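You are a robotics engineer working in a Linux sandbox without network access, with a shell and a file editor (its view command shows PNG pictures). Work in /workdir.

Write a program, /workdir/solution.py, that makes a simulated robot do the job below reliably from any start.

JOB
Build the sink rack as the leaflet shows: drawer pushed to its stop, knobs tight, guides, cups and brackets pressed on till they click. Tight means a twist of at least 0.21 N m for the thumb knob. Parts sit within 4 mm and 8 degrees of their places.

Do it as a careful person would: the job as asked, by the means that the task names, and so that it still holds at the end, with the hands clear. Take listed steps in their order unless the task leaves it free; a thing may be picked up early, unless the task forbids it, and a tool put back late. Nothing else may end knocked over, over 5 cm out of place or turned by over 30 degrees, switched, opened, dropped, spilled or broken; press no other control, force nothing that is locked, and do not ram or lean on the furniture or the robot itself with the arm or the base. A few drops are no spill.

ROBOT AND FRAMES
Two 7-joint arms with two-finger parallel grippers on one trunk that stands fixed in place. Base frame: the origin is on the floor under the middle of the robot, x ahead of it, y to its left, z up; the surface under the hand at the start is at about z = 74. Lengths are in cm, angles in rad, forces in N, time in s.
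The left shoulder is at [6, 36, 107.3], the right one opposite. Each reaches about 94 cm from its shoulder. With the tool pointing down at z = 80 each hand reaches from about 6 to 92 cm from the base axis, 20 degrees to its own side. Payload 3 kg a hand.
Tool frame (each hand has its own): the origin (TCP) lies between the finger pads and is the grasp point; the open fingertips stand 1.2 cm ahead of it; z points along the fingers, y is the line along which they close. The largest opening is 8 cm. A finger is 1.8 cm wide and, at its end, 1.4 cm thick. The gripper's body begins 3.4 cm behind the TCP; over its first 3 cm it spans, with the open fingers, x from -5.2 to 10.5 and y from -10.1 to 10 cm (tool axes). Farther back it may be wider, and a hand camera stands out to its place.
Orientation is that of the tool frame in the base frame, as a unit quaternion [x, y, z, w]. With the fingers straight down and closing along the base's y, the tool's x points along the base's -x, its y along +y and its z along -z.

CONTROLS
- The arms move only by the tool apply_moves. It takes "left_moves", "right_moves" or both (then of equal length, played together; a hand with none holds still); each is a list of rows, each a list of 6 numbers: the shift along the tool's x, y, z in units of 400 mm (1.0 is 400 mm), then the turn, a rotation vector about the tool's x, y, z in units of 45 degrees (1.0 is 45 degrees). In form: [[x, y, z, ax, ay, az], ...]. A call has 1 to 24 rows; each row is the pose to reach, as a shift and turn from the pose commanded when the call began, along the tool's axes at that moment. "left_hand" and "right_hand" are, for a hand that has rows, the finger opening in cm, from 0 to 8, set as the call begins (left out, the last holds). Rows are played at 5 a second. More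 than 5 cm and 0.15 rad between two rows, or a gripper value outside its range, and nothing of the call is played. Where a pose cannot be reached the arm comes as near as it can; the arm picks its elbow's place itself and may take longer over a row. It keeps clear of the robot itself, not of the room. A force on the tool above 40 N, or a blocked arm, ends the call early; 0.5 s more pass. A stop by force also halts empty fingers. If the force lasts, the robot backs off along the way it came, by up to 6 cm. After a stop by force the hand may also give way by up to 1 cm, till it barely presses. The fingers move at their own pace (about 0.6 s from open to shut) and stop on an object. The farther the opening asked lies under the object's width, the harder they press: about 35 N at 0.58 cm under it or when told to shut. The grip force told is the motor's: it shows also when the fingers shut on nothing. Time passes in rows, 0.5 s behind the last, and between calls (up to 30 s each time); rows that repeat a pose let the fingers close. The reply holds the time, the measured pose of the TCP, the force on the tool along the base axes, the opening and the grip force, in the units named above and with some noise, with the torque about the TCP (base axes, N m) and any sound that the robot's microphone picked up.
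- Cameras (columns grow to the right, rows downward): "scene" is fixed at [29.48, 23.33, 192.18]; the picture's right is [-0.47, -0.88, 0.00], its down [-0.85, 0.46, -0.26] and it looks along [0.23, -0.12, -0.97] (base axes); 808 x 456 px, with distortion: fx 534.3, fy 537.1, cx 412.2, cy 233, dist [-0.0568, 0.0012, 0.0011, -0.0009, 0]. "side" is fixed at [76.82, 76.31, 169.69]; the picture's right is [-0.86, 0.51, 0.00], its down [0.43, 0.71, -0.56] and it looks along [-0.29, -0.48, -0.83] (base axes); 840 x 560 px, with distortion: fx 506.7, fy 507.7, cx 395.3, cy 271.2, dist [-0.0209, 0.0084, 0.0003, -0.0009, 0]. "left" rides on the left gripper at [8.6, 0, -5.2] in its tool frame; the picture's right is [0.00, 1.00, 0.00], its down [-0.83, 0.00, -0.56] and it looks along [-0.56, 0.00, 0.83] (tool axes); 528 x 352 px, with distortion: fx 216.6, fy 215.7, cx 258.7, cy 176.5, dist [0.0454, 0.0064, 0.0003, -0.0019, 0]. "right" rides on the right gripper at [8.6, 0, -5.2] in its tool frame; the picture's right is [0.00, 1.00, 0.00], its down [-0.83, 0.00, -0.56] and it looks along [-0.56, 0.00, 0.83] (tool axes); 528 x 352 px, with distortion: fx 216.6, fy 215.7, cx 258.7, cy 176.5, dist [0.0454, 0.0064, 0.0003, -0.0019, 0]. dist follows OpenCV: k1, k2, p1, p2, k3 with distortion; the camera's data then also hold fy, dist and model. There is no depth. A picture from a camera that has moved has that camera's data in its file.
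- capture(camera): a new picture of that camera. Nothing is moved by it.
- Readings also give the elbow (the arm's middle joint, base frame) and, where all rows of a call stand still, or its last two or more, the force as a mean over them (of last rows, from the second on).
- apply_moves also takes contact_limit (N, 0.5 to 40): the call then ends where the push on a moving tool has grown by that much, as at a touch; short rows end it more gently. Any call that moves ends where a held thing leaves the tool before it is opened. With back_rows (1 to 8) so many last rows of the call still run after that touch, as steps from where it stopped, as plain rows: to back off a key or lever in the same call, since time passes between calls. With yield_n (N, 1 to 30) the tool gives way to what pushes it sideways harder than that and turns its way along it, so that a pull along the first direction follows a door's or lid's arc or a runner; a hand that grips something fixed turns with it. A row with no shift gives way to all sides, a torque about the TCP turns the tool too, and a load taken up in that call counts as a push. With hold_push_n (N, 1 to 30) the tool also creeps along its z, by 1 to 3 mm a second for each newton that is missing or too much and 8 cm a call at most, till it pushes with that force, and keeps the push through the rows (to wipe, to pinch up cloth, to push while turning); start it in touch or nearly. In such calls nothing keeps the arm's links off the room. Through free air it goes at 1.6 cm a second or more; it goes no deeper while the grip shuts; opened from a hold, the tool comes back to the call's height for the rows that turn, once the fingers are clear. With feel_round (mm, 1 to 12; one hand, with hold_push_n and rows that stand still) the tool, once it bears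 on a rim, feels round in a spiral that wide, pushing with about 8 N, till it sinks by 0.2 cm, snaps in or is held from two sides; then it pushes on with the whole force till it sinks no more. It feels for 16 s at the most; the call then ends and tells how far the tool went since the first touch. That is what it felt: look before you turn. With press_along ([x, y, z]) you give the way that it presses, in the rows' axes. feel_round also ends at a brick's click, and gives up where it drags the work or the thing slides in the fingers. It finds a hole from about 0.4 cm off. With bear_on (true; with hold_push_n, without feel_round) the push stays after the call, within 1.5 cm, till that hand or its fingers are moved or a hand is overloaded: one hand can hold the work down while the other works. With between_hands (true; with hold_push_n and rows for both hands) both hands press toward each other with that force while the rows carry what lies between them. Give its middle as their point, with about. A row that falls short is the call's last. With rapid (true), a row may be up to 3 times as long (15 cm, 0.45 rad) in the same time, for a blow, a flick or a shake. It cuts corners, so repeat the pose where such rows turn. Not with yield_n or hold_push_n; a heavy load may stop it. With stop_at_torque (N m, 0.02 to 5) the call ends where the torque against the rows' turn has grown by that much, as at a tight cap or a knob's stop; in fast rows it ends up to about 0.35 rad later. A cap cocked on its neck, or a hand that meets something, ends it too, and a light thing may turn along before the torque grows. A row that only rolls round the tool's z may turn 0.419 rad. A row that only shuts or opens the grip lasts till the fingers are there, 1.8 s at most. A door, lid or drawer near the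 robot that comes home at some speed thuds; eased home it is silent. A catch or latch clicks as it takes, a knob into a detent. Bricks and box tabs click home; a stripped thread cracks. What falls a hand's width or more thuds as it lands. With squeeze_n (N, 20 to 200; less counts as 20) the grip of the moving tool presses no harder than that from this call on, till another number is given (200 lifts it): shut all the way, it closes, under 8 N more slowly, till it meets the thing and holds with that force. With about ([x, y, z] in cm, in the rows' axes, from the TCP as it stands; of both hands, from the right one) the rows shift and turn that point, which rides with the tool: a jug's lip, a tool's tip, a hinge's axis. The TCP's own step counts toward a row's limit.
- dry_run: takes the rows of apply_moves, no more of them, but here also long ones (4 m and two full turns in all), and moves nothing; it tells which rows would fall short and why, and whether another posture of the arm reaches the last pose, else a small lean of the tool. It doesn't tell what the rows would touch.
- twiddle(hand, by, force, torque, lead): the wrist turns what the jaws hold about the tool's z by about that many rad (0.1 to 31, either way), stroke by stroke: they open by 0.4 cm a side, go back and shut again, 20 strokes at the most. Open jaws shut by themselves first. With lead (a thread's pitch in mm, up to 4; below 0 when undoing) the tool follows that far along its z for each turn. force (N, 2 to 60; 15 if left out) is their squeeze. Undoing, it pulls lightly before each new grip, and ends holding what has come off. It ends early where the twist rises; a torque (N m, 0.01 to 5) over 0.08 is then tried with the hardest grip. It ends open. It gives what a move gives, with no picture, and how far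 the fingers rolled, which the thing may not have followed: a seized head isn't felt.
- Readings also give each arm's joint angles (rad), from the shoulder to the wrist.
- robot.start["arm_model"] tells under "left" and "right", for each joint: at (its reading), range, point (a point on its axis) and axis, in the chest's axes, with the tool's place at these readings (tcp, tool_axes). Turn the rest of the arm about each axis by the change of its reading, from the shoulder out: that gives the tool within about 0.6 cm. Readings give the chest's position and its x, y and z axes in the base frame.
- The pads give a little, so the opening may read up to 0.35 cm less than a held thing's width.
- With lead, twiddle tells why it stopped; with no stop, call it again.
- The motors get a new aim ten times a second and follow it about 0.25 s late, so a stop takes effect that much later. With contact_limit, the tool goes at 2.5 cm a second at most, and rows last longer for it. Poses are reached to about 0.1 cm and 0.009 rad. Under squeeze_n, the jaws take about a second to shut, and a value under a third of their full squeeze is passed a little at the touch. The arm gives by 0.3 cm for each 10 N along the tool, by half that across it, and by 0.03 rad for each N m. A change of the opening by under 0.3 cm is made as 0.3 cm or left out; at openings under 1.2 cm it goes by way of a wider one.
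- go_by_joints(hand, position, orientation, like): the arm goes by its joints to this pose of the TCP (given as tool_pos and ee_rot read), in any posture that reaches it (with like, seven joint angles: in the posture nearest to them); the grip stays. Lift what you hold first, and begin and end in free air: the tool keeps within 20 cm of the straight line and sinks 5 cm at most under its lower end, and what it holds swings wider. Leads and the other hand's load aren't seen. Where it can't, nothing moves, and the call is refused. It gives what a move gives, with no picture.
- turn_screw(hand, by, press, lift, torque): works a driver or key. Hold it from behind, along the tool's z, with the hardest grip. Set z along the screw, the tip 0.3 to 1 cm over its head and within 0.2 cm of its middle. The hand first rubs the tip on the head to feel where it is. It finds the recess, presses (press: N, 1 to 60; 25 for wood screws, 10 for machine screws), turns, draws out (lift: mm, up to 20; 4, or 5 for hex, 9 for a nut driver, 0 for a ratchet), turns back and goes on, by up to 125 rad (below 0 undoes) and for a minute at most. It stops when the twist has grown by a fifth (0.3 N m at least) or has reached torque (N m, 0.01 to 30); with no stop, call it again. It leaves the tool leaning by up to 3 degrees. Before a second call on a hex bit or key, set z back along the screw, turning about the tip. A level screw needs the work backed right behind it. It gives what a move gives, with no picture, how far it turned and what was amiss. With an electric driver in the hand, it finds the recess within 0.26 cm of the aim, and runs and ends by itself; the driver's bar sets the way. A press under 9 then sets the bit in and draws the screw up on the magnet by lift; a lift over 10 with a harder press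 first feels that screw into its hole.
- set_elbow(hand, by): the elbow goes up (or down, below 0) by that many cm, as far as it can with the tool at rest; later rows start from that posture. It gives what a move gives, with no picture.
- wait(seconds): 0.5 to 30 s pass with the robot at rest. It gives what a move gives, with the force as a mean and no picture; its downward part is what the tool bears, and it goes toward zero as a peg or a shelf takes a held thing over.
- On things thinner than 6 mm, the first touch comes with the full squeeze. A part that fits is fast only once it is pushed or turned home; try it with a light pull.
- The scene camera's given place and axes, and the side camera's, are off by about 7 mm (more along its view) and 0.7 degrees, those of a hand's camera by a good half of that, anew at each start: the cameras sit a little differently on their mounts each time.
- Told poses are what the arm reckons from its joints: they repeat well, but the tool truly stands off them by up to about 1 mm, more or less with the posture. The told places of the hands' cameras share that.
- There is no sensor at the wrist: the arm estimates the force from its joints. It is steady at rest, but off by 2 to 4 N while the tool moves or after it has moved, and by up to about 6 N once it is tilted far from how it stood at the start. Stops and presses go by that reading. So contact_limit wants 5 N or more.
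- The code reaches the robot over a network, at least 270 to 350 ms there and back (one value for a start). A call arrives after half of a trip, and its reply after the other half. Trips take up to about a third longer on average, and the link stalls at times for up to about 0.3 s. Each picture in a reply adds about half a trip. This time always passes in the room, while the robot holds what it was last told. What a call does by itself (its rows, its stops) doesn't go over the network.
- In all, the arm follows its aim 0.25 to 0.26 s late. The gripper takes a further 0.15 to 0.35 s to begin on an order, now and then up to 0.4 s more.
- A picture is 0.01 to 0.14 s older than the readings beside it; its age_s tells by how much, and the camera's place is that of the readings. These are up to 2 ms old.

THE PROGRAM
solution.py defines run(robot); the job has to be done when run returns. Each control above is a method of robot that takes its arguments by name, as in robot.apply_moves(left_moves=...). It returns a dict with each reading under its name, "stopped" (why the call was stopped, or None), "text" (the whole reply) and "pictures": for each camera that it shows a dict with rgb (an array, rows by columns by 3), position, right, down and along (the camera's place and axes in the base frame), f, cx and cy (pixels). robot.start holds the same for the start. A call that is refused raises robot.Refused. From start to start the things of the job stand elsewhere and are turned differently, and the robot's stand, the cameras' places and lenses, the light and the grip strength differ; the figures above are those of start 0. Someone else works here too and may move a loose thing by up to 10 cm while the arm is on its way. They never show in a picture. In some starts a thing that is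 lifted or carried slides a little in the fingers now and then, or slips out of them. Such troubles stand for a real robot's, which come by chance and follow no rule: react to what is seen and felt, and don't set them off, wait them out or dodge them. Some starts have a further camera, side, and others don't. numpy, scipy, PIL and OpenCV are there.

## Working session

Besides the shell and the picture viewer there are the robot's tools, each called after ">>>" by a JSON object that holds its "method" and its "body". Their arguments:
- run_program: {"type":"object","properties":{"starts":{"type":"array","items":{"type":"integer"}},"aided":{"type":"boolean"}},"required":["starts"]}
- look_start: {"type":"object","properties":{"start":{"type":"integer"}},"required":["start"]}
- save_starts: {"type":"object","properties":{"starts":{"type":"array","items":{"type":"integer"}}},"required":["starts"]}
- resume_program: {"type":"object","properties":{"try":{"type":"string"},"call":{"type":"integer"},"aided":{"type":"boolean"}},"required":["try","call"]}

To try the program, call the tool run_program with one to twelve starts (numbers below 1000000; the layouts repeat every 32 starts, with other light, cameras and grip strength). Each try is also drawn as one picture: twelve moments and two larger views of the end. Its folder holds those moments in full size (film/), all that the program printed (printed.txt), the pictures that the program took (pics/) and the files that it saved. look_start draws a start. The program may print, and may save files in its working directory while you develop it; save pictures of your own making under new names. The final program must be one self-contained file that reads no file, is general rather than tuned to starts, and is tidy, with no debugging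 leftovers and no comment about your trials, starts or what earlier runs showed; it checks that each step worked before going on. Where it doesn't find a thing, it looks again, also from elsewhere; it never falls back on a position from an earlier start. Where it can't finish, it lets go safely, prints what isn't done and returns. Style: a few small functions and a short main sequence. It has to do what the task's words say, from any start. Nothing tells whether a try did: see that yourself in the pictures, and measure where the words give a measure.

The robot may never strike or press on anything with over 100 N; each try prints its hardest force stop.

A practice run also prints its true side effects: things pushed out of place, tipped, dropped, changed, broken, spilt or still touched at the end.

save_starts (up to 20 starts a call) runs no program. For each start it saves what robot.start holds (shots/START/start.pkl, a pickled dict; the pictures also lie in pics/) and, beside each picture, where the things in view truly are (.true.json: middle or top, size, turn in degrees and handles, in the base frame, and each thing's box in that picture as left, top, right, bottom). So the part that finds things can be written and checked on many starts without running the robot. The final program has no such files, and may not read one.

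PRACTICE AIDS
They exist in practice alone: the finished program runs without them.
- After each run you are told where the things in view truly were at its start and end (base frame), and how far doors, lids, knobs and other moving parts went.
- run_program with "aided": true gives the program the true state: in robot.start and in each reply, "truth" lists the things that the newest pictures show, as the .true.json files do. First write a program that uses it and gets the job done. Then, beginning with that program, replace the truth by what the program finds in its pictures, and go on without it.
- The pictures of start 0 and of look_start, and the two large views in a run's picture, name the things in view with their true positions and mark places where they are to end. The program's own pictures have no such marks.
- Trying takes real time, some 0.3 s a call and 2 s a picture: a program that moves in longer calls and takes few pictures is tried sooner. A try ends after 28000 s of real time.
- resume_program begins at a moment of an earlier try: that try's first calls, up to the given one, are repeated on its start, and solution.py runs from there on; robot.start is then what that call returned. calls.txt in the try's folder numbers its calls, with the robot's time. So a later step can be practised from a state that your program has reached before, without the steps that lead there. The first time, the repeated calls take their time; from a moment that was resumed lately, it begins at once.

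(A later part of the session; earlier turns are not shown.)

```bash
cd /workdir; cat src/d_vision.py
```

```text
# ------------------------------------------------------------------ pictures

MOUNT = frame((8.64, 0, -5.22), (-0.5623, 0, 0.8269), np.array([-0.8269, 0, -0.5623]))
ANY = (-2, -1, 998, 999)
TINTS = {  # ramps up and down over hue (degrees), saturation and lightness
    'white': (ANY, (-2, -1, 0.05, 0.1), (0.6, 0.8, 998, 999)),
    'pale': (ANY, (-2, -1, 0.1, 0.15), (0.28, 0.4, 998, 999)),
    'dark': (ANY, (-2, -1, 0.15, 0.28), (-2, -1, 0.32, 0.46)),
    'grey': ((208, 228, 290, 310), (0.025, 0.055, 0.16, 0.24), (0.25, 0.36, 998, 999)),
    'beige': ((48, 56, 74, 88), (0.08, 0.16, 0.42, 0.55), (0.25, 0.42, 998, 999)),
    'wood': ((47, 54, 66, 71), (0.2, 0.32, 998, 999), ANY),
    'brass': ((63, 69, 90, 100), (0.28, 0.48, 998, 999), ANY),
    'orange': ((16, 27, 47, 53), (0.18, 0.36, 998, 999), ANY),
    'green': ((95, 115, 172, 188), (0.05, 0.12, 998, 999), ANY),
    'blue': ((190, 205, 260, 280), (0.22, 0.34, 998, 999), ANY),
    'red': ((0, 8, 30, 36), (0.22, 0.36, 998, 999), ANY),
}


def fill(canvas, pixels, value):
    cv2.fillConvexPoly(canvas, cv2.convexHull((pixels * 16).astype(np.int32)), value, shift=4)


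class View:
    """A picture from a hand's camera, freed of the lens's distortion. `free` marks the pixels that show the room."""

    def __init__(self, arm, picture):
        self.arm, self.tints = arm, {}
        self.tool = frame(picture['position'], picture['along'], np.array(picture['down'])) @ inv(MOUNT)
        self.tool[:3, 3] = arm.pose[:3, 3]
        self.lens = np.array([[picture['f'], 0, picture['cx']], [0, picture['fy'], picture['cy']], [0, 0, 1]])
        raw = np.ascontiguousarray(picture['rgb'], np.uint8)
        self.size = raw.shape[1::-1]
        maps = cv2.initUndistortRectifyMap(self.lens, np.array(picture['dist']), None, self.lens, self.size, cv2.CV_32FC1)
        self.rgb = cv2.remap(raw, *maps, cv2.INTER_CUBIC, borderMode=cv2.BORDER_REPLICATE)
        free = cv2.remap(np.ones(raw.shape[:2], np.uint8), *maps, cv2.INTER_NEAREST)
        for piece in finger_pieces(arm.width):
            fill(free, self.pixels(carry(self.tool, piece.corners)), 0)
        self.free = cv2.erode(free, np.ones((7, 7)), borderValue=0)
        self.hands = [Thing(hand_kind(round(arm.other.width, 1)), arm.other.pose)]
        samples = raw[::4, ::4].reshape(-1, 3).astype(np.float32)
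        samples = samples[samples.max(1) < 252]
        self.white = samples[samples.min(1) >= np.percentile(samples.min(1), 90)].mean(0)

    @property
    def pose(self):
        return self.tool @ MOUNT @ self.arm.camera_fix

    @property
    def eye(self):
        return self.pose[:3, 3]

    @property
    def matrix(self):
        return self.lens @ inv(self.pose)[:3]

    def pixels(self, points):
        seen = carry(self.matrix, points)
        return seen[..., :2] / np.maximum(seen[..., 2:], 0.2)

    def shows(self, points):
        columns, rows = np.clip(self.pixels(points).round(), 0, np.subtract(self.size, 1)).astype(int).T
        return (self.free[rows, columns] > 0) & (carry(self.matrix, points)[:, 2] > 3)

    def smooth(self):
        return cv2.GaussianBlur(self.rgb.astype(np.float32), (0, 0), 0.7) / self.white

    def tint(self, name):
        """How surely each pixel has that tint, from 0 to 255."""
        if not self.tints:
            red, green, blue = cv2.split(np.log(self.smooth() + 0.02))
            saturation, hue = cv2.cartToPolar(red - green, green - blue, angleInDegrees=True)
            for tint, ramps in TINTS.items():
                sure = 255
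                for value, (a, b, c, d) in zip((hue, saturation, np.exp(green)), ramps):
                    sure = sure * np.clip(np.minimum((value - a) / (b - a), (d - value) / (d - c)), 0, 1)
                self.tints[tint] = sure.astype(np.uint8)
        return self.tints[name]

    def hidden(self, points, things):
        """Which of the points lie behind the things or the other hand."""
        eye, hidden = self.eye, np.zeros(len(points), bool)
        rays = unit(points - eye)
        for thing in things + self.hands:
            to_thing, back = thing.middle - eye, inv(thing.pose)
            near = np.linalg.norm(np.cross(rays, to_thing), axis=1) < thing.kind.shape.radius + 0.2
            hidden[near] |= thing.kind.shape.hides(carry(back, points[near]), carry(back, eye), thing.kind.margin)
        return hidden


def blank(canvas, matrix, things, tints):
    """Sets to zero where the things show one of the tints."""
    for thing in things:
        for corners, tint in thing.kind.shape.patches:
            if tint in tints and tint != 'white':
                seen = carry(matrix @ thing.pose, corners)
                if seen[:, 2].min() > 2:
                    fill(canvas, seen[:, :2] / seen[:, 2:], 0)


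def plan(views, tint, height, known=()):
    """Map, on the relief's grid, of how surely the views agree on a tint at that height that no known thing explains."""
    cells = np.array([[0, Relief.CELL, Relief.CORNER[0]], [Relief.CELL, 0, Relief.CORNER[1]], [0, 0, height], [0, 0, 1]])
    total, count = np.zeros(Relief.SIZE, np.float32), np.full(Relief.SIZE, 0.5, np.float32)
    for view in views:
        new = np.ones_like(view.free)
        blank(new, view.matrix, [*known, *view.hands], [tint])
        layers = view.free, view.tint(tint) * view.free * cv2.erode(new, np.ones((5, 5)))
        free, sure = (cv2.warpPerspective(layer, view.matrix @ cells, Relief.SIZE[::-1], flags=cv2.WARP_INVERSE_MAP | 1)
                      for layer in layers)
        total += sure
        count += free
    return total / count / 255


def spots(views, tint, height, size, known):
    """Places where a patch of that tint and about that size stands out, the clearest first."""
    coarse = 2 * Relief.CELL
    sure = cv2.resize(plan(views, tint, height, known), None, fx=0.5, fy=0.5, interpolation=cv2.INTER_AREA)
    peaks = cv2.GaussianBlur(sure, (0, 0), 0.35 * size / coarse) - cv2.GaussianBlur(sure, (0, 0), 1.1 * size / coarse)
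    cells = np.argwhere((peaks > 0.025) & (peaks == cv2.dilate(peaks, np.ones((9, 9)))))
    return [np.r_[Relief.CORNER + (cell + 0.25) * coarse, height] for cell in cells[np.argsort(-peaks[tuple(cells.T)])]]


# ------------------------------------------------------------------ finding things by their tints

class Judge:
    """Tells how well a kind of thing, in poses near one place, agrees with the tints in the views."""
    TILE = 96

    def __init__(self, kind, middle, views, others, most=4, margin=1):
        self.shape, self.tints = kind.shape, sorted({patch[1] for patch in kind.shape.patches})
        self.reach = max(1.25 * kind.shape.radius + 1, kind.shape.radius + margin)
        probes = middle + 0.4 * kind.shape.radius * np.array([X, -X, Y, -Y])
        views = sorted((view for view in views if view.shows(probes).any()), key=lambda view: np.linalg.norm(view.eye - middle))
        tiles = sorted((self.tile(view, middle, others) for view in views[:most + 2]), key=lambda tile: -tile[0])[:most]
        self.views = [tile[1] for tile in tiles]
        if tiles:
            self.matrices, self.eyes, free, sure = (np.array(column) for column in list(zip(*tiles))[2:])
            self.free, self.sure = np.vstack(free), [np.vstack(sure[:, k]).astype(np.float32) for k in range(len(self.tints))]

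    def tile(self, view, middle, others):
        """Worth, view, camera, free pixels and tints of a small picture that is centred on the place."""
        eye, size = view.eye, (self.TILE, self.TILE)
        distance = np.linalg.norm(middle - eye)
        focal, half = self.TILE / 2 * distance / self.reach, self.TILE / 2
        matrix = np.array([[focal, 0, half], [0, focal, half], [0, 0, 1]]) @ inv(frame(eye, middle - eye, view.pose[:3, 1]))[:3]
        warp = view.matrix[:, :3] @ inv(matrix[:, :3])
        free, *sure = (cv2.warpPerspective(layer, warp, size, flags=cv2.WARP_INVERSE_MAP | 1)
                       for layer in [view.free] + [view.tint(tint) for tint in self.tints])
        grid = np.mgrid[1:self.TILE:3, 1:self.TILE:3][::-1].reshape(2, -1).T
        rays = np.c_[grid, np.ones(len(grid))] @ inv(matrix[:, :3]).T
        depths = np.clip((eye[2] - middle[2]) / np.maximum(-rays[:, 2], 1e-3), distance / 2, distance + self.reach)
        hidden = view.hidden(eye + rays * depths[:, None], others).reshape(self.TILE // 3, -1)
        free[np.kron(hidden, np.ones((3, 3))) > 0] = 0
        blank(free, matrix, others + view.hands, self.tints)
        free = cv2.erode(free, np.ones((5, 5)))
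        near = [np.maximum(0, 1 - cv2.distanceTransform((layer * free < 128).view(np.uint8), cv2.DIST_L2, 3) / 14) for layer in sure]
        return free[24:-24, 24:-24].mean() ** 2 / distance, view, matrix, eye, free, np.stack([np.divide(sure, 255), near], -1)

    def score(self, pose):
        """From 0 to 1: how much more each tint shows inside its outline than round it."""
        if not self.views:
            return 0
        corners = carry(pose, self.shape.patch_corners)
        seen = carry(self.matrices, corners)
        pixels = np.clip(seen[..., :2] / np.maximum(seen[..., 2:], 0.2), -200, 300)
        farthest = np.maximum.reduceat(np.linalg.norm(corners - self.eyes[:, None], axis=2), self.shape.patch_firsts[:-1], axis=1)
        canvas = np.zeros((len(self.views), self.TILE, self.TILE), np.uint8)
        for tile, points, order in zip(canvas, pixels, np.argsort(-farthest)):
            for k in order:
                fill(tile, points[slice(*self.shape.patch_firsts[k:k + 2])], 1 + self.tints.index(self.shape.patches[k][1]))
        total, weights = 0, 1e-6
        for k, sure in enumerate(self.sure):
            outline = (canvas.reshape(self.free.shape) == k + 1).view(np.uint8)
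            inside, ring = outline & self.free, (cv2.dilate(outline, np.ones((9, 9))) - outline) & self.free
            (within, near), round_it = cv2.mean(sure, inside)[:2], cv2.mean(sure, ring)[0]
            share = cv2.countNonZero(inside) / (cv2.countNonZero(outline) + 1)
            weight = min(1, cv2.countNonZero(outline) * (2 * self.reach / self.TILE) ** 2 / len(self.views) / 1.5)
            total += weight * max(within - round_it, 0.3 * near * (1 - round_it)) * min(1, 2 * share)
            weights += weight
        return total / weights - max(0, TABLE - 0.3 - corners[:, 2].min()) / 3

    def climb(self, pose, spread, steps, basis=None):
        """The best score and pose that random steps of shrinking size find."""
        best, step = self.score(pose), None
        for size in np.geomspace(1.2, 0.25, steps):
            if step is None:
                step = RANDOM.normal(size=6) * spread * size * (RANDOM.random(6) < 0.6)
                if basis is not None:
                    step = basis @ step
                elif RANDOM.random() < 0.25:
                    step[:3] = 2 * step[0] * unit(pose[:3, RANDOM.integers(3)] * (1, 1, 0))
            trial = nudged(pose, carry(pose, self.shape.middle), step)
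            score = self.score(trial)
            best, pose, step = (score, trial, step) if score > best else (best, pose, None)
        return best, pose


def nudged(pose, pivot, step):
    return shift(pivot) @ untwist(step) @ shift(-pivot) @ pose


def floor_at(things, spot):
    """Height of the table, or of the highest floor of a thing, under the spot."""
    floors = [thing.pose[2, 3] + FLOORS[thing.kind] for thing in things if thing.kind in FLOORS
              and (np.abs(carry(inv(thing.pose), spot)[:2]) < thing.kind.shape.corners.max(0)[:2]).all()]
    return max([TABLE] + [floor for floor in floors if floor < spot[2] + 1])


def resting(kind, point, spot, floor):
    """All ways in which the thing can lie on the floor with that point of it over the spot."""
    poses = []
    for rest, yaw in itertools.product(kind.rests + kind.leans, kind.yaws):
        pose = turn(Z, yaw) @ rest
        poses.append(shift(*(spot - carry(pose, point))[:2], floor - carry(pose, kind.shape.corners)[:, 2].min()) @ pose)
    return poses


def guesses(kind, poses, views, others, count, steps, known=()):
    """The best of the poses, unlike each other and improved, with their scores; the best first."""
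    judge = Judge(kind, carry(np.array(poses), kind.shape.middle).mean(0), views, others, 3 if count > 1 else 2)
    scores, starts = np.array([judge.score(pose) for pose in poses]), list(known)
    for k in np.argsort(-scores):
        if len(starts) < count and scores[k] > 0.05 and all(kind.angle(poses[k], other) > 30 for other in starts):
            starts.append(poses[k])
    return sorted((judge.climb(pose, kind.spread(pose), steps) for pose in starts), key=lambda guess: -guess[0])


# ------------------------------------------------------------------ fitting edges

def edge_samples(thing, view, others, reach):
    """For the edge points that show: edge strength across each, by half pixels, and how they move in the picture
    with the thing (the first six columns) and with the camera."""
    shape, camera = thing.kind.shape, view.pose
    index, bounds = shape.seen_from(carry(inv(thing.pose), camera[:3, 3]))
    points = carry(thing.pose, shape.points[index])
    keep = view.shows(points) & ~view.hidden(points, others)
    index, bounds, points = index[keep], bounds[keep], points[keep]
    pixels, seen = view.pixels(points), carry(inv(camera), points)
    along = unit(view.pixels(points + 0.01 * shape.along[index] @ thing.pose[:3, :3].T) - pixels)
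    across = along[:, ::-1] * (1, -1)
    steps = np.arange(-reach - 0.5, reach + 0.6, 0.5)
    places = (pixels[:, None] + steps[:, None] * across[:, None])[:, None] + (np.arange(-1, 2)[:, None] * along[:, None])[:, :, None]
    if not len(points):
        return np.zeros((0, len(steps) - 2)), np.zeros((0, 12))
    colours = cv2.remap(view.smooth(), places.reshape(len(points), -1, 2).astype(np.float32), None, cv2.INTER_CUBIC,
                        borderMode=cv2.BORDER_REPLICATE).reshape(len(points), 3, -1, 3).mean(1)
    strength = np.linalg.norm(colours[:, 2:] - colours[:, :-2], axis=2)
    slope = across * view.lens.diagonal()[:2] / seen[:, 2:]
    by_camera = np.c_[slope, -(slope * seen[:, :2]).sum(1) / seen[:, 2]]
    by_room = by_camera @ camera[:3, :3].T
    return strength, np.c_[by_room, np.cross(points - thing.middle, by_room), -by_camera, -np.cross(seen, by_camera)]


def ridges(strength):
    """Edge strength, capped and measured against its surroundings."""
    capped = (strength / (strength + 0.08)).astype(np.float32)
    return capped - cv2.GaussianBlur(capped, (0, 1), 5, borderType=cv2.BORDER_REPLICATE)


def best_step(strength, moves, spread):
    """The step, drawn round zero with that spread, that lays the points on the strongest edges."""
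    gain, middle, rows = ridges(strength), strength.shape[1] // 2, np.arange(len(strength))
    mean, scatter = np.zeros(len(spread)), np.eye(len(spread))
    for blur in (3, 3, 2, 2, 1.5, 1, 1, 0.5):
        draws = RANDOM.multivariate_normal(mean, scatter, 250, method='cholesky')
        columns = np.clip(np.rint(2 * (draws * spread) @ moves.T).astype(int) + middle, 0, 2 * middle)
        scores = cv2.GaussianBlur(gain, (0, 1), blur)[rows, columns].mean(1) - 0.001 * (draws ** 2).sum(1)
        elite = draws[np.argsort(-scores)[:25]]
        scatter = 0.8 * np.cov((elite - mean).T, ddof=0) + 0.2 * scatter + 1e-6 * np.eye(len(spread))
        mean = elite.mean(0)
    return mean * spread


def nearest_edges(strength):
    """Offset (pixels) and weight of the edge nearest to each point."""
    offsets, rows = (np.arange(1, strength.shape[1] - 1) - strength.shape[1] // 2) / 2, np.arange(len(strength))
    inner = strength[:, 1:-1]
    merit = ((inner >= strength[:, :-2]) & (inner > strength[:, 2:])) * inner * np.exp(-0.5 * (offsets / 1.2) ** 2)
    peak = merit.argmax(1)
    before, at, after = (strength[rows, peak + k] for k in range(3))
    offset = offsets[peak] + 0.25 * (before - after) / np.minimum(before - 2 * at + after, -1e-6)
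    weight = (merit[rows, peak] > 0) * at ** 2 / (at ** 2 + 0.05 ** 2) / (1 + (offset / 0.9) ** 2) ** 2
    return np.where(weight > 0, offset, 0), weight


def weakest_agreement(moves, weights):
    """How well the edges agree that fix the thing along the line where they agree least."""
    ways, few = unit(moves[:, :3]), 2 * np.eye(3)
    return eigh(ways.T * weights @ ways + few * weights.mean(), ways.T @ ways + few, eigvals_only=True)[0]


def fit(thing, views, others, spread, basis=np.eye(6), camera_spread=np.zeros(6), searches=(1, 0.35)):
    """Moves the thing, and with a camera spread the first view's camera, till its edges lie on those in the views.
    `spread` is how far off it may be along the axes of `basis`. Returns how well the edges agree, from 0 to 1."""
    arm, spread = views[0].arm, np.r_[spread, camera_spread]
    scale = np.eye(12) * spread
    scale[:6, :6] = basis @ scale[:6, :6]
    scale, gone, agreement = scale[:, spread > 0], np.zeros((spread > 0).sum()), 0
    for search in (*searches, 0, 0, 0, 0):
        samples = [edge_samples(thing, view, others, 14 if search else 3) for view in views]
        strength, moves = (np.vstack(column) for column in zip(*samples))
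        if len(strength) < 12:
            return 0
        if search:
            some = RANDOM.permutation(len(moves))[:900]
            step = best_step(strength[some], moves[some] @ scale, np.full(len(gone), search))
        else:
            offsets, weights = nearest_edges(strength)
            weighted, agreement = (moves @ scale).T * weights, weakest_agreement(moves, weights)
            step = np.linalg.solve(weighted @ moves @ scale + 4 * np.eye(len(gone)), weighted @ offsets - 4 * gone)
        gone += step
        thing.pose = nudged(thing.pose, thing.middle, scale[:6] @ step)
        arm.camera_fix = arm.camera_fix @ untwist(scale[6:] @ step)
    return agreement


def merit(thing, views, others, spread=None):
    """Fits the thing to the best of the views and tells, from 0 to about 1, how well tints and edges then agree."""
    judge = Judge(thing.kind, thing.middle, views, others)
    if not judge.views:
        return 0
    agreement = fit(thing, judge.views, others, thing.kind.slack(thing.pose) if spread is None else spread)
    return np.sqrt(max(judge.score(thing.pose), 0) * agreement) / thing.kind.plain


def refit(thing, views, others):
    """Fits a thing that can only have moved along the table."""
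    return merit(thing, views, others, thing.kind.slack(thing.pose) * (1, 1, 0, 0, 0, 1))


def level(kind, pose):
    """The pose of a round thing, spun so that its grips stand upright."""
    if kind.spin is None:
        return pose
    return max((pose @ spin for spin in turns(kind.spin, 120)), key=lambda spun: spun[2, :3] @ np.cross(Y, kind.spin))


def laid_flat(thing, others):
    """The thing in the nearest pose in which it rests flat on what is under it, and by how many degrees that tilts it."""
    kind, pose = thing.kind, level(thing.kind, thing.pose)
    up = max((pose[:3, :3] @ (rest @ inv(same))[2, :3] for rest in kind.rests for same in kind.alike), key=lambda up: up[2])
    tilt = np.arccos(min(up[2], 1))
    pose = nudged(pose, thing.middle, np.r_[0, 0, 0, unit(np.cross(up, Z)) * tilt])
    return Thing(kind, raised(pose, floor_at(others, thing.middle) - carry(pose, kind.shape.corners)[:, 2].min())), np.degrees(tilt)


def settle(thing, views, others):
    """Like `merit`, but takes the thing to lie flat unless the views speak against that."""
    worth = merit(thing, views, others)
    flat, tilt = laid_flat(thing, others)
    flat_worth = merit(flat, views, others, thing.kind.slack(flat.pose) * (1, 1, 0.3, 0, 0, 1)) if tilt < 25 else 0
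    if flat_worth > 0.9 * worth and not clashes(flat, others):
        thing.pose = flat.pose
        return max(worth, flat_worth)
    thing.pose = level(thing.kind, thing.pose)
    return 0.95 * worth


def clashes(thing, others):
    """Whether the thing would fill room that another fills."""
    points = carry(thing.pose, thing.kind.shape.points[::5])
    return any((other.kind.shape.depth(carry(inv(other.pose), points)) < -0.2).mean() > 0.2 for other in others
               if np.linalg.norm(other.middle - thing.middle) < other.kind.shape.radius + 1)


def weighed(kind, poses, views, others):
    """Merit and fitted pose for each of the poses."""
    things = [Thing(kind, pose) for pose in poses]
    return [(settle(thing, views, others) * (not clashes(thing, others)), thing.pose) for thing in things]


def best_of(found):
    return max([(0, None), *found], key=lambda entry: entry[0])


def resolve(kind, pose, views, others):
    """The merit and the likeliest pose of a thing that lies about where that pose says, in whatever way."""
    found = [(0, pose)]
    for count, steps in ((4, 40), (6, 50)) if kind.leans else ((3, 70),):
        middle = carry(found[0][1], kind.shape.middle)
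        poses = resting(kind, kind.shape.middle, middle, floor_at(others, middle))
        found = guesses(kind, poses, views, others, count, steps, [guess[1] for guess in found[:2]])
    return best_of(weighed(kind, [pose for score, pose in found[:3] if score > 0.8 * found[0][0]], views, others))


def sightings(kind, views, others, allowed):
    """Rough poses in which the views seem to show a thing of that kind at an allowed spot, the likeliest first."""
    found = []
    for tint, point, size in kind.cues:
        heights = [TABLE + 0.2 + carry(rest, point)[2] - carry(rest, kind.shape.corners)[:, 2].min() for rest in kind.rests]
        heights = [max(heights), min(heights)] if np.ptp(heights) > 4 else [np.median(heights)]
        heights += [heights[-1] + other.pose[2, 3] - TABLE for other in others if other.kind is SHELF and other.fitted]
        for height in heights:
            for spot in list(filter(allowed, spots(views, tint, height, size, others)))[:16]:
                found += guesses(kind, resting(kind, point, spot, floor_at(others, spot)), views, others, 1, 30)
    return [pose for score, pose in sorted(found, key=lambda guess: -guess[0]) if score > 0.15]


def search(kind, views, others, allowed, known=(), tries=3):
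    """The merit and the pose of the clearest thing of that kind that the views show, at a known pose or elsewhere."""
    def leads():
        yield from known
        yield from sightings(kind, views, others, allowed)

    best, tried = best_of(weighed(kind, known, views, others)), []
    for pose in leads() if best[0] < CLEAR else ():
        middle = carry(pose, kind.shape.middle)
        if all(np.linalg.norm(middle - place) > 0.8 for place in tried):
            tried.append(middle)
            worth, pose = resolve(kind, pose, views, others)
            DEBUG > 1 and print('    ', kind.name, middle.round(1), round(worth, 2))
            best = best_of([best, (worth and worth * allowed(carry(pose, kind.shape.middle)), pose)])
        if len(tried) == tries or best[0] > CLEAR:
            break
    return best_of([best, *weighed(kind, [best[1] @ twin for twin in kind.twins if best[0] > DOUBTFUL / 2], views, others)])


DOUBTFUL, SURE, CLEAR = 0.42, 0.6, 0.8
```

```bash
cd /workdir; cat src/e_look.py src/f_stock.py
```

```text
# ------------------------------------------------------------------ looking

def capture(arm):
    return View(arm, arm.shop.call('capture', camera=arm.side)['pictures'][arm.side])


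def vantages(arm, points, distance, slants, left_out):
    """Tool poses from which the camera looks at the points, the lines of sight, and the cost of each."""
    middle, relief, in_sight = points.mean(0), arm.shop.relief(), arm.shop.relief(*left_out)
    cameras = np.array([shift(middle) @ turn(Z, heading) @ turn(X, 180 - slant) @ shift(0, 0, -distance * stretch)
                        for heading in range(0, 360, 30) for slant in slants for stretch in (1, 1.25, 1.55)])
    tools, eyes = cameras @ inv(MOUNT), cameras[:, :3, 3]
    costs, joints = arm.costs(tools, relief)
    costs += 2.5 * (np.linalg.norm(eyes - middle, axis=1) / distance - 1)
    if arm.other.load:
        back, hand = inv(arm.other.pose), hand_kind(round(arm.other.width, 1)).shape
        costs += [5 * hand.hides(carry(back, points), carry(back, eye)).mean() for eye in eyes]
        costs[arm.gaps(joints) < 3.5] = np.inf
    costs[relief.headroom(carry(tools, arm.outline()), relief.wide) < 1.5] = np.inf
    rays = unit(eyes[:, None] - points)
    sights = points[:, None] + rays[:, :, None] * np.arange(1.5, distance, 0.5)[:, None]
    costs += 5 * (in_sight.headroom(sights, in_sight.top) < -0.3).mean(1)
    return tools, unit(eyes - middle), costs


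def look(arm, points, distance, count, slants=(20, 34, 48), left_out=(), had=()):
    """Pictures of the points from several sides, other than those of the views already had."""
    points, views = np.atleast_2d(points), []
    tools, lines, costs = vantages(arm, points, distance, slants, left_out)

    def likeness(line):
        return 6 * np.maximum(0, 1 - np.linalg.norm(lines - line, axis=1) / 0.85)

    costs += sum(likeness(unit(view.eye - points.mean(0))) for view in had)
    for _ in range(count + 5):
        if len(views) == count or not np.isfinite(costs).any():
            break
        best = np.argmin(costs + np.linalg.norm(twist(inv(arm.pose) @ tools)[:, 3:], axis=1) * 0.4)
        try:
            arm.travel(tools[best], None if arm.load else WIDEST)
            views.append(capture(arm))
        except Blocked as trouble:
            print(trouble)
        costs += likeness(lines[best])
        costs[best] = np.inf
    return views


class Shop:
    """The robot, its arms and what is known of the things on the table."""

    def __init__(self, robot):
        self.robot, self.readings, self.things = robot, dict(robot.start), []
        self.arms = [Arm(self, 'left'), Arm(self, 'right')]
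        self.known, self.table, self.ground = False, None, np.full(Relief.SIZE, TABLE, np.float32)
        self.clicks, self.last_seen = 0, {}

    def call(self, name, **arguments):
        """Gives an order to the robot; counts the clicks heard and notices a load that is lost."""
        reply = getattr(self.robot, name)(**arguments)
        self.readings.update(reply)
        self.clicks += 'snap' in reply.get('text', '')
        for arm in self.arms:
            if arm.load and arm.width < min(arm.grip.width / 2, 0.6):
                lost, arm.load = Thing(arm.load.kind, arm.pose @ arm.hold), None
                self.last_seen[lost.kind] = lost.middle
                raise Trouble(f'the {lost.kind.name} has left the {arm.side} hand')
        return reply

    def missing(self, kind):
        """How many things of that kind are not accounted for."""
        return COUNTS[kind] - len(self.all(kind)) - any(arm.load and arm.load.kind is kind for arm in self.arms)

    def forget(self, thing):
        self.things.remove(thing)
        self.last_seen[thing.kind] = thing.middle

    def all(self, kind):
        return [thing for thing in self.things if thing.kind is kind]

    def without(self, *left_out):
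        return [thing for thing in self.things if thing not in left_out]

    def relief(self, *left_out):
        return Relief(self.without(*left_out) if self.known else [UNSEEN], self.ground)

    def loose(self, kind):
        return [thing for thing in self.all(kind) if not thing.fitted]

    def on_table(self, spot, margin):
        return Relief.under(spot, self.table) > margin

    def nearest_arm(self, point):
        return min(self.arms, key=lambda arm: np.linalg.norm(arm.pivots[0] - point))


# ------------------------------------------------------------------ taking stock

def table_top(views):
    """Map of how far inside the table's edge each spot is."""
    bright = (plan(views, 'pale', TABLE) > 0.45).astype(np.uint8)
    outlines = cv2.findContours(cv2.morphologyEx(bright, cv2.MORPH_OPEN, np.ones((7, 7))), cv2.RETR_EXTERNAL, cv2.CHAIN_APPROX_SIMPLE)[0]
    areas = [cv2.contourArea(outline) for outline in outlines]
    top = np.zeros_like(bright)
    cv2.fillConvexPoly(top, cv2.convexHull(np.vstack([o for o, area in zip(outlines, areas) if area > max(areas) / 5])), 1)
    return Relief.CELL * (cv2.distanceTransform(top, cv2.DIST_L2, 3) - cv2.distanceTransform(1 - top, cv2.DIST_L2, 3))


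def cloths(views):
    """Heights of the cloths on the table."""
    cloth = (plan(views, 'blue', TABLE + 1) + plan(views, 'red', TABLE + 1) > 0.35).astype(np.uint8)
    cloth = cv2.morphologyEx(cloth, cv2.MORPH_CLOSE, np.ones((3, 3)))
    cloth &= cv2.dilate(cv2.erode(cloth, np.ones((19, 19))), np.ones((49, 49)))
    return TABLE + np.minimum(4, 1.5 * Relief.CELL * cv2.distanceTransform(cloth, cv2.DIST_L2, 3))


def likeliest(kind, poses, views, others):
    """The merit and pose of a big thing that stands level near one of the poses."""
    judge = Judge(kind, carry(np.array(poses), kind.shape.middle).mean(0), views, others, 5, 10)
    best = np.argsort([judge.score(pose) for pose in poses])[-3:]
    things = [Thing(kind, judge.climb(poses[k], kind.spread(poses[k]) / 2, 50)[1]) for k in best]
    return best_of((merit(thing, views, others, kind.slack(thing.pose) * (2, 2, 0, 0, 0, 1)), thing.pose) for thing in things)


def furnish(shop, kind, poses, views):
    """Adds a tray or the leaflet, which stands near one of the poses."""
    worth, pose = likeliest(kind, poses, views, shop.things)
    if worth:
        shop.things.append(Thing(kind, pose))


def behind(base):
    """Where the leaflet may stand."""
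    return [shift(base.middle[0] + x, base.middle[1] + y, TABLE) @ turn(Z, yaw) @ LEAFLET.rests[0]
            for x in np.arange(14, 31, 1.5) for y in np.arange(-9, 10, 1.5) for yaw in range(-105, -74, 6)]


def beneath(part):
    """Where the tray under a part may lie."""
    return [shift(part.middle[0] + x, part.middle[1] + y, TABLE) @ turn(Z, -90) for x in range(-17, 6, 2) for y in range(-13, 10, 2)]


def survey(shop, forward=(50, 76), slants=(10, 22)):
    """Pictures of the whole table."""
    views = []
    for arm, sideways in zip(shop.arms, ((12, 35, 58), (10, -15, -40))):
        for k, y in enumerate(sideways):
            for x in forward[::(-1) ** k]:
                views += look(arm, (x, y, TABLE), 33, 1, slants)
    return views


def calibrate(arm, base):
    """Finds how the hand's camera really sits, from pictures of the base."""
    views = look(arm, carry(base.pose, [(u, v, 2) for u, v in STUDS]), 19, 5, (8, 30, 48))
    for _ in range(2):
        base.pose[2, 3] = TABLE
        agreement = fit(base, views, arm.shop.without(base), BASE.slack(base.pose) * (1, 1, 0.2, 0.5, 0.5, 1), camera_spread=CAMERA_SLACK)
    DEBUG and print(arm.side, len(views), round(agreement, 2), (twist(arm.camera_fix) * [1, 1, 1, 57, 57, 57]).round(2), base.middle.round(2))
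    return views


def within(distance, middle):
    return lambda spot: np.linalg.norm((spot - middle)[:2]) < distance


def close_views(arm, thing, count=2, farther=0, **options):
    points = carry(thing.pose, thing.kind.shape.points[::len(thing.kind.shape.points) // 14])
    return look(arm, points, 10 + thing.kind.shape.radius + farther, count, left_out=[thing], **options)


def inspect(arm, thing):
    """Looks closely at a loose thing, or for it round its place, and corrects its pose. Returns the views that show it."""
    shop, kind = arm.shop, thing.kind
    for count, farther in ((2, 0), (2, 10), (3, 0)):
        views = close_views(arm, thing, count, farther)
        worth, pose = search(kind, views, shop.without(thing), within(14, thing.middle), [thing.pose])
        DEBUG and print('inspect', kind.name, thing.middle.round(1), len(views), round(worth, 2), pose is None or np.round(gap(pose, thing.pose), 1))
        moved = worth > DOUBTFUL and np.linalg.norm(carry(pose, kind.shape.middle) - thing.middle)
        if worth > DOUBTFUL:
            thing.pose = pose
        if worth > SURE and moved < 3 and not farther:
            return views
        if worth < DOUBTFUL and farther:
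            break
    return []


def gather(shop, kind, views, closely):
    """Adds what the views show of the missing things of that kind."""
    refuted = []
    while shop.missing(kind) and len(refuted) < 3:
        worth, pose = search(kind, views, shop.things, lambda spot: shop.on_table(spot, -3) and not any(near(spot) for near in refuted))
        DEBUG and print('gather', kind.name, round(worth, 2), pose is None or carry(pose, kind.shape.middle).round(1))
        if worth < DOUBTFUL:
            return
        thing = Thing(kind, pose)
        shop.things.append(thing)
        if closely and not inspect(shop.nearest_arm(thing.middle), thing):
            shop.things.remove(thing)
            refuted.append(within(3, carry(pose, kind.shape.middle)))


def look_again(shop, kind):
    """Looks for a missing thing round where one was last seen, then all over the table."""
    if kind in shop.last_seen:
        spot = shop.last_seen.pop(kind)
        spot[2] = floor_at(shop.things, spot)
        gather(shop, kind, look(shop.nearest_arm(spot), spot + np.c_[circle(5, sides=8), np.ones(8)], 24, 4, (10, 25, 40)), True)
    if shop.missing(kind):
        gather(shop, kind, survey(shop, RANDOM.uniform((38, 68), (55, 88)), (22, 36)), True)


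def take_stock(shop):
    """Finds all the parts and the things round them, and calibrates the cameras."""
    views = survey(shop)
    shop.table, cloth = table_top(views), cloths(views)
    for kind in (BASE, DRAWER, POST, SHELF, CUP):
        gather(shop, kind, views, False)
    base = shop.all(BASE)[0]
    furnish(shop, LEAFLET, behind(base), views)
    base.fitted, shop.known, shop.ground = True, True, np.maximum(cloth, TABLE + 4)
    for arm in shop.arms[::-1]:
        views += calibrate(arm, base)
    shop.things = shop.without(*shop.all(CUP))
    furnish(shop, DRAWER_TRAY, beneath(shop.all(DRAWER)[0]), views)
    furnish(shop, SHELF_TRAY, beneath(shop.all(SHELF)[0]), views)
    for thing in shop.without(base):
        (settle if thing.kind in COUNTS else refit)(thing, views, shop.without(thing))
    small = (CUP, ROD, BRACKET, KNOB, GUIDE)
    for kind in small:
        gather(shop, kind, views, False)
    shop.table, shop.ground = table_top(views[:12]), cloths(views[:12])
    for kind in (DRAWER, *small):
        for thing in shop.all(kind):
            if not inspect(shop.nearest_arm(thing.middle), thing):
                shop.things.remove(thing)
        gather(shop, kind, views, True)


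CAMERA_SLACK = np.repeat([0.25, 0.005], 3)
DEBUG = 0
```

```bash
cd /workdir; cat src/g_hold.py src/h_fit.py
```

```text
# ------------------------------------------------------------------ choosing grips

HANDOVER = 3.0


def loosely(grip):
    """The grip as it is for letting go."""
    return replace(grip, play=max(0.3, (1.4 - grip.width) / 2))


def fitted_in(grip, pose, relief, points, give):
    """The grip, if need be narrower or by up to `give` shallower, so that the hand has room round a thing in that pose."""
    for trial, extra in ((grip, 0), (replace(grip, play=min(grip.play, 0.4)), 1.2)):
        tool = pose @ trial.pose
        back = max(0, 0.1 - relief.headroom(carry(tool, hand_skin(trial.width, trial.opening)), relief.top)) / -tool[2, 2]
        room = back <= give and outside(trial.boxes(), carry(inv(backed(tool, back)), points))
        if room > 0.12 and (extra or room > 0.3):
            cost = trial.cost + extra + 4 * back + 4 * max(0, 0.7 - room) + 1 + tool[2, 2]
            return replace(trial, pose=backed(trial.pose, back), cost=cost)
    return replace(grip, cost=np.inf)


def weigh_grips(arms, thing, grips, poses, give):
    """Each grip as it suits the thing in the pose beside it, and its cost for each arm; endless where there is no way."""
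    shop, relief = arms[0].shop, arms[0].shop.relief(thing)
    points = np.vstack([carry(other.pose, other.kind.shape.points) for other in shop.without(thing)])
    points = points[np.argsort(np.linalg.norm(points - thing.middle, axis=1))[:2500]]
    tools = np.array([pose @ grip.pose for grip, pose in zip(grips, poses)])
    costs, upright = np.full((len(arms), len(grips)), np.inf), tools[:, 2, 2] < -0.6
    for arm, row in zip(arms, costs) if upright.any() else ():
        row[upright] = np.maximum(*(arm.costs(backed(tools[upright], way), relief)[0] for way in (0, 6)))
    grips = [fitted_in(grip, pose, relief, points, give) if reached else grip
             for grip, pose, reached in zip(grips, poses, np.isfinite(costs).any(0))]
    return grips, costs + [grip.cost for grip in grips]


def place_costs(arms, kind, grips, place):
    """For each arm, grip and like pose of the part: what it costs to fit the part so."""
    costs, fits = np.full((len(arms), len(grips), len(kind.alike)), np.inf), [grip.fits for grip in grips]
    if any(fits):
        pairs = itertools.product(map(loosely, itertools.compress(grips, fits)), place @ np.array(kind.alike))
        costs[:, fits] = weigh_grips(arms, Thing(kind, place), *zip(*pairs), 0.02)[1].reshape(len(arms), sum(fits), -1)
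    return costs


def pass_costs(kind, grip):
    """What it costs to pass the part from that grip to each grip of the other hand."""
    room = box_gaps(loosely(grip).boxes(), np.array([other.boxes() for other in kind.grips]),
                    inv(grip.pose) @ np.array([other.pose for other in kind.grips]))
    return np.where(room > 0.15, HANDOVER + 4 * np.maximum(0, 0.7 - room) + [other.cost for other in kind.grips], np.inf)


@functools.cache
def all_pass_costs(kind):
    return np.array([pass_costs(kind, grip) for grip in kind.grips])


def costs_to_go(shop, kind, place):
    """For each arm and each grip: the least cost of getting the part, so held, to its place."""
    direct = to_go = place_costs(shop.arms, kind, kind.grips, place).min(2)
    for _ in range(3):
        to_go = np.minimum(direct, (all_pass_costs(kind) + to_go[::-1, None]).min(2))
    return to_go


def best_pick(shop, things, to_go):
    """The cost, thing, arm and grip of the best way to begin."""
    picks = []
    for thing in things:
        grips, costs = weigh_grips(shop.arms, thing, thing.kind.grips, [thing.pose] * to_go.shape[1], 0.45)
        side, k = np.unravel_index((costs + to_go).argmin(), costs.shape)
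        picks.append((costs[side, k] + to_go[side, k], thing, shop.arms[side], grips[k]))
    return min(picks, key=lambda pick: pick[0])


# ------------------------------------------------------------------ holding

HELD = np.array([0.15, 0.06, 0.12, 0.025, 0.04, 0.02])
SLID = np.array([0.45, 0, 0.45, 0, 0.14, 0])


def tool_basis(tool, thing):
    """Turns steps along and about the tool's axes into steps of the thing about its middle."""
    basis = np.kron(np.eye(2), tool[:3, :3])
    basis[:3, 3:] = np.cross(tool[:3, :3].T, thing.middle - tool[:3, 3]).T
    return basis


def load_seen(arm, views):
    """The load as the views show it in the fingers."""
    kind, tool, others = arm.load.kind, arm.pose, arm.shop.things
    stayed = Thing(kind, tool @ arm.hold)
    basis, judge = tool_basis(tool, stayed), Judge(kind, stayed.middle, views, others)
    slid = Thing(kind, judge.climb(stayed.pose, SLID, 50, basis)[1])
    merits = [np.sqrt(fit(thing, views, others, HELD, basis) * max(0, judge.score(thing.pose))) for thing in (stayed, slid)]
    has_slid = merits[1] > 1.15 * merits[0] + 0.02
    DEBUG and print('  held', arm.side, len(views), round(arm.width, 2), np.round(merits, 2), *((twist(inv(tool) @ t.pose @ inv(arm.hold)) * [1, 1, 1, 57, 57, 57]).round(2) for t in (stayed, slid)[:1 + int(has_slid)]), 'SLID' * int(has_slid))
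    return slid if has_slid else stayed


def strayed(thing, pose):
    """How far any point of the thing is from where it would be in that pose."""
    corners = thing.kind.shape.corners
    return np.linalg.norm(carry(thing.pose, corners) - carry(pose, corners), axis=1).max()


def see_load(arm, views):
    """Corrects by the views how the load sits in the fingers; returns by how much."""
    seen = load_seen(arm, views)
    change = strayed(seen, arm.pose @ arm.hold)
    arm.load.pose, arm.hold = seen.pose, inv(arm.pose) @ seen.pose
    return change


def grip_of(arm):
    return replace(arm.grip, pose=inv(arm.hold), cost=0)


def creep(arm, goal, step=0.5, limit=12):
    """Moves gently to the goal; tells whether it got there without a touch."""
    stopped = arm.play(between(arm.pose, goal, step) + [goal], contact_limit=limit)['stopped']
    DEBUG and stopped and print('  touch', np.round(gap(arm.pose, goal), 2), arm.reading('wrist_force'), stopped[-60:])
    return not stopped


def clasp(arm, thing, grip):
    """Moves in from in front of the grip and closes the fingers on the thing."""
    goal = thing.pose @ grip.pose
    arm.slide(backed(goal, 2.8), 1.2, opening=grip.opening)
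    if not creep(arm, goal) and gap(arm.pose, goal)[0] > 0.35:
        arm.slide(backed(goal, 6))
        raise Trouble(f'the {arm.side} hand met something on its way to the {thing.kind.name}')
    arm.play([arm.pose] * 3, 0)
    DEBUG and print('  clasp', arm.side, grip.width, arm.width, arm.reading('grasp_force'), arm.reading('wrist_force'))
    if not -min(0.4, grip.width / 2) < arm.width - grip.width < 0.15:
        arm.play([arm.pose] * 2, grip.opening)
        arm.slide(backed(goal, 6))
        raise Trouble(f'the {arm.side} hand did not get hold of the {thing.kind.name}')
    arm.load, arm.grip, arm.hold = thing, grip, inv(grip.pose)


def let_go(arm):
    """Opens the fingers; the load stays where it is."""
    load, arm.load = arm.load, None
    load.pose = arm.pose @ arm.hold
    arm.play([arm.pose] * 2, loosely(arm.grip).opening)
    if not arm.other.load:
        arm.shop.things.append(load)


def pick_up(shop, things, to_go):
    """Takes the handiest of the things; returns the arm that holds it."""
    cost, thing, arm, grip = best_pick(shop, things, to_go)
    arm, kind = arm if np.isfinite(cost) else shop.nearest_arm(thing.middle), thing.kind
    views = inspect(arm, thing)
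    if not views:
        shop.forget(thing)
        raise Trouble(f'the {kind.name} is not where it was')
    for other in shop.without(thing):
        if np.linalg.norm(other.middle - thing.middle) < other.kind.shape.radius + kind.shape.radius + 3 and not other.fitted:
            (settle if other.kind in COUNTS else refit)(other, views, shop.without(other))
    cost, thing, arm, grip = best_pick(shop, [thing], to_go)
    DEBUG and print('pick', kind.name, thing.middle.round(1), arm.side, grip.pose[:3, 3].round(1), grip.play, round(cost, 1), round(grip.cost, 1), (thing.pose @ grip.pose)[:3, 2].round(2))
    if not np.isfinite(cost):
        raise Trouble(f'there is no way to take the {kind.name}')
    arm.travel(backed(thing.pose @ grip.pose, 6), WIDEST)
    view, before = capture(arm), thing.pose
    worth = merit(Thing(kind, before), [view], shop.without(thing))
    merit(thing, views + [view], shop.without(thing), kind.slack(before) * (0.5, 0.5, 0.3, 0.1, 0.1, 0.5))
    DEBUG and print('  front', round(worth, 2), np.round(gap(before, thing.pose), 2))
    if worth < DOUBTFUL:
        raise Trouble(f'the {kind.name} has moved')
    clasp(arm, thing, grip)
    shop.things.remove(thing)
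    arm.slide(raised(arm.pose, 2.5), 0.6)
    arm.slide(raised(arm.pose, 3))
    DEBUG and load_seen(arm, [capture(arm)])
    return arm


def meeting(giver, grip):
    """Poses of the two tools in which the other hand can take the load by that grip, or None."""
    shop, taker, count = giver.shop, giver.other, 9000
    tools = np.tile(SAME, (count, 1, 1))
    tools[:, :3, :3] = Rotation.random(count, random_state=RANDOM).as_matrix()
    tools[:, :3, 3] = RANDOM.uniform((42, -22, 84), (70, 28, 108), (count, 3))
    pairs = np.stack([tools, tools @ giver.hold @ grip.pose], axis=1)
    ahead = pairs[:, :, :3, 2]
    inward = ahead[..., 1] * -np.sign([giver.pivots[0, 1], taker.pivots[0, 1]])
    pairs = pairs[((inward > 0.1) & (ahead[..., 2] < 0.15) & (ahead[..., 0] > -0.5)).all(1) & shop.on_table(tools[:, :3, 3], 8)][:700]
    relief, spot = shop.relief(), pairs[:, 0, :3, 3]
    costs = (spot[:, 2] - TABLE) / 20 + (Relief.under(spot, relief.wide) - TABLE) / 6
    for way in (0, 13):
        best = np.argsort(costs)[:700 if way == 0 else 60]
        pairs, costs, joints = pairs[best], costs[best], []
        for arm, goals in zip((giver, taker), backed(pairs, way).swapaxes(0, 1)):
            strain, postures = arm.costs(goals, relief)
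            costs = costs + strain + np.linalg.norm(postures - arm.joints, axis=1) / 10
            costs[relief.headroom(carry(goals, arm.outline()[::3]), relief.wide) < 2] = np.inf
            joints.append(postures)
        costs[giver.arm_gaps(*joints) < 2] = np.inf
    DEBUG and print('  meeting', np.isfinite(costs).sum(), costs.min().round(1), pairs[costs.argmin(), 0, :3, 3].round(), pairs[costs.argmin(), :, :3, 2].round(2).tolist())
    return pairs[costs.argmin()] if np.isfinite(costs).any() else None


def hand_over(giver, grip, tools):
    """Passes the load to the other hand, which takes it by that grip."""
    taker, load = giver.other, giver.load
    try:
        taker.travel(backed(tools[1], 13), WIDEST, 2)
    except Blocked:
        giver.park()
        taker.travel(backed(tools[1], 13), WIDEST, 2)
    giver.travel(backed(tools[0], 13), None, 2)
    if gap(taker.pose, backed(tools[1], 13))[0] > 1:
        taker.travel(backed(tools[1], 13), WIDEST, 2)
    giver.slide(tools[0])
    try:
        taker.slide(backed(tools[1], 6))
        see_load(giver, [capture(giver), capture(taker)])
        if not np.isfinite(pass_costs(load.kind, grip_of(giver))[load.kind.grips.index(grip)]):
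            raise Trouble(f'the {load.kind.name} has slid in the fingers')
        clasp(taker, load, grip)
        let_go(giver)
        giver.withdraw(7)
        see_load(taker, [capture(taker), capture(giver)])
    finally:
        (giver if taker.load else taker).withdraw(9)


def fetch(shop, kind, place):
    """Gets a part of that kind into a hand that can fit it; returns that arm, and which of its like poses the part is to take."""
    to_go = costs_to_go(shop, kind, place)
    arm = next((arm for arm in shop.arms if arm.load), None) or pick_up(shop, shop.loose(kind), to_go)
    for _ in range(6):
        direct = place_costs([arm], kind, [grip_of(arm)], place)[0, 0]
        onward = pass_costs(kind, grip_of(arm)) + to_go[shop.arms.index(arm.other)]
        DEBUG and print('  options', arm.side, direct.min().round(1), onward.min().round(1), onward.argmin())
        better = (kind.grips[k] for k in np.argsort(onward)[:8] if onward[k] < direct.min())
        grip, tools = next(((grip, tools) for grip in better if (tools := meeting(arm, grip)) is not None), (None, None))
        if grip:
            hand_over(arm, grip, tools)
            arm = arm.other
        elif np.isfinite(direct).any():
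            return arm, kind.alike[direct.argmin()]
        else:
            break
    raise Trouble(f'no grip on the {kind.name} takes it to its place')


# ------------------------------------------------------------------ fitting the parts

@dataclass
class Step:
    """One part and its `place` on the base or the shelf. It goes in by `depth`, comes down `aside` (along its y)
    from its place, and is pressed with `force`."""
    kind: Kind
    carrier: Kind
    place: np.ndarray
    depth: float
    force: float
    aside: float = 0.0


STEPS = [Step(GUIDE, BASE, shift(u * GUIDE_SPAN, RACK_MIDDLE, PLATE_TOP), 0.8, 28) for u in SIDES]
STEPS += [Step(DRAWER, BASE, shift(0, 1.04, PLATE_TOP), 2.0, 4, -0.9)]
STEPS += [Step(POST, BASE, shift(u, v + RACK_MIDDLE, PLATE_TOP), 2.6, 12) for u, v in STUDS]
STEPS += [Step(SHELF, BASE, shift(0, RACK_MIDDLE, PLATE_TOP + POST_LENGTH), 1.7, 8)]
STEPS += [Step(KNOB, SHELF, shift(u, v, SHELF_FLOOR), 1.4, 6) for u, v in STUDS]
STEPS += [Step(BRACKET, SHELF, shift(u * BRACKET_SPAN, -SHELF_WALL, SHELF_TOP) @ turn(Z, 180), 1.3, 28, 0.5) for u in SIDES]
STEPS += [Step(CUP, SHELF, shift(u * CUP_SPAN, SHELF_WALL, SHELF_TOP), 1.3, 28, 0.7) for u in SIDES]
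STEPS += [Step(ROD, SHELF, shift(0, -SHELF_WALL - 2.75, SHELF_TOP - 1.32), 1.5, 10)]


def place_of(shop, step):
    return shop.all(step.carrier)[0].pose @ step.place


def see_rack(shop, step, views):
    """Corrects the pose of the whole rack by what the views show of the part that carries this step's."""
    carrier = shop.all(step.carrier)[0]
    before = carrier.pose
    agreement = fit(carrier, views, shop.without(carrier), np.array([0.3, 0.3, 0.08, 0.003, 0.003, 0.015]))
    DEBUG and print('  rack', round(agreement, 2), (twist(inv(before @ step.place) @ carrier.pose @ step.place) * [1, 1, 1, 57, 57, 57]).round(2))
    for thing in shop.without(carrier):
        if thing.fitted:
            thing.pose = carrier.pose @ inv(before) @ thing.pose


def line_up(arm, step, same, closely):
    """Brings the load over its place, looking on the way; returns the tool's pose when the load is home.
    The other hand looks too if asked to, or if the load seems to have slid."""
    def tool(height, aside):
        return place_of(arm.shop, step) @ shift(0, aside, height) @ same @ inv(arm.hold)

    arm.travel(tool(step.depth + 4.5, step.aside))
    views, load = [capture(arm)], Thing(step.kind, arm.pose @ arm.hold)
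    if closely or strayed(load_seen(arm, views), load.pose) > 0.2:
        views += close_views(arm.other, load, 1 + (step.kind is SHELF), 1, slants=(40, 55, 68), had=views)
        change = see_load(arm, views)
        arm.other.park()
        if change > 0.4 and not np.isfinite(place_costs([arm], step.kind, [grip_of(arm)], place_of(arm.shop, step))).any():
            raise Trouble(f'the {step.kind.name} has slid in the fingers')
        load = arm.load
    for view in views:
        view.hands.append(load)
    see_rack(arm.shop, step, views)
    creep(arm, tool(step.depth + 1.0, step.aside), 0.7, 10)
    views.append(capture(arm))
    views[-1].hands.append(Thing(step.kind, arm.pose @ arm.hold))
    see_rack(arm.shop, step, views)
    creep(arm, tool(step.depth + 0.3, min(0, step.aside)), 0.7, 10)
    DEBUG and capture(arm)
    return tool(0, min(0, step.aside))


def press(arm, force, rows=12, **options):
    """Pushes straight down with that force."""
    reply = arm.play([arm.pose] * rows, hold_push_n=force, press_along=(-arm.pose[2, :3]).tolist(), **options)
    DEBUG and print('  press', force, options, brief(reply))
    return reply


def lower(arm, step, home):
    """Lowers the load, feels for the way in where it catches, and presses it home. Tells whether it went in."""
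    def height():
        DEBUG and print('  height', (arm.pose - home)[:3, 3].round(2))
        return (arm.pose - home)[2, 3]

    creep(arm, raised(home, -0.15), 0.2, 7)
    if height() > step.depth - 0.35 and step.kind is not KNOB:
        press(arm, 10, 4, feel_round=4)
    if step.kind is KNOB or height() < step.depth - 0.2:
        press(arm, step.force)
    return height() < 0.3 or step.kind is KNOB


def seat(arm, step, same):
    """Puts the load into its place and lets go of it."""
    shop, thing = arm.shop, arm.load
    for attempt in range(3):
        home = line_up(arm, step, same, attempt > 0 or step.kind is SHELF)
        if lower(arm, step, home):
            break
        DEBUG and (capture(arm), close_views(arm.other, Thing(step.kind, arm.pose @ arm.hold), 2, 1, slants=(55, 68)), arm.other.park())
        arm.slide(raised(arm.pose, step.depth + 1), 0.5)
    else:
        raise Trouble(f'the {step.kind.name} does not go into its place')
    if step.kind is DRAWER:
        creep(arm, shift(place_of(shop, step)[:3, 1] * (0.1 - step.aside)) @ raised(arm.pose, 0.03), 0.2, 8)
    DEBUG and capture(arm)
    let_go(arm)
    thing.fitted = True
    if step.kind is KNOB:
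        tighten(arm, step, thing)
    arm.withdraw(6)
    return thing


def tighten(arm, step, knob):
    for k in range(5):
        views = [capture(arm)] + (close_views(arm.other, knob, 1, 1, slants=(55, 68)) if k == 0 else [capture(arm.other)])
        worth = merit(knob, views, arm.shop.without(knob), np.array([0.1, 0.1, 0.4, 0.02, 0.02, 0]))
        offset = carry(inv(place_of(arm.shop, step)), knob.pose[:3, 3])
        DEBUG and print('  knob', round(worth, 2), offset.round(2), arm.pose[2, 3].round(2))
        if k and reply['stopped']:
            break
        arm.slide(raised(arm.pose, place_of(arm.shop, step)[2, 3] + max(3.1, offset[2] + 2.5) + FINGERTIP - arm.pose[2, 3]), 0.4)
        reply = arm.shop.call('twiddle', hand=arm.side, by=10, force=20, torque=0.28, lead=0.3)
        DEBUG and print('  twiddle', brief(reply), arm.reading('ft_torque'))
    arm.other.park()


def mount(shop, step):
    if shop.missing(step.kind):
        look_again(shop, step.kind)
    if not shop.loose(step.kind) and not any(arm.load for arm in shop.arms):
        raise Trouble(f'a {step.kind.name} is nowhere to be seen')
    arm, same = fetch(shop, step.kind, place_of(shop, step))
    thing = seat(arm, step, same)
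    views = [capture(arm)] + close_views(arm, thing, 1)
    see_rack(shop, step, views)
    worth = merit(thing, views, shop.without(thing))
    DEBUG and print('check', step.kind.name, round(worth, 2), shop.clicks, (twist(inv(place_of(shop, step) @ same) @ thing.pose) * [1, 1, 1, 57, 57, 57]).round(2))
```

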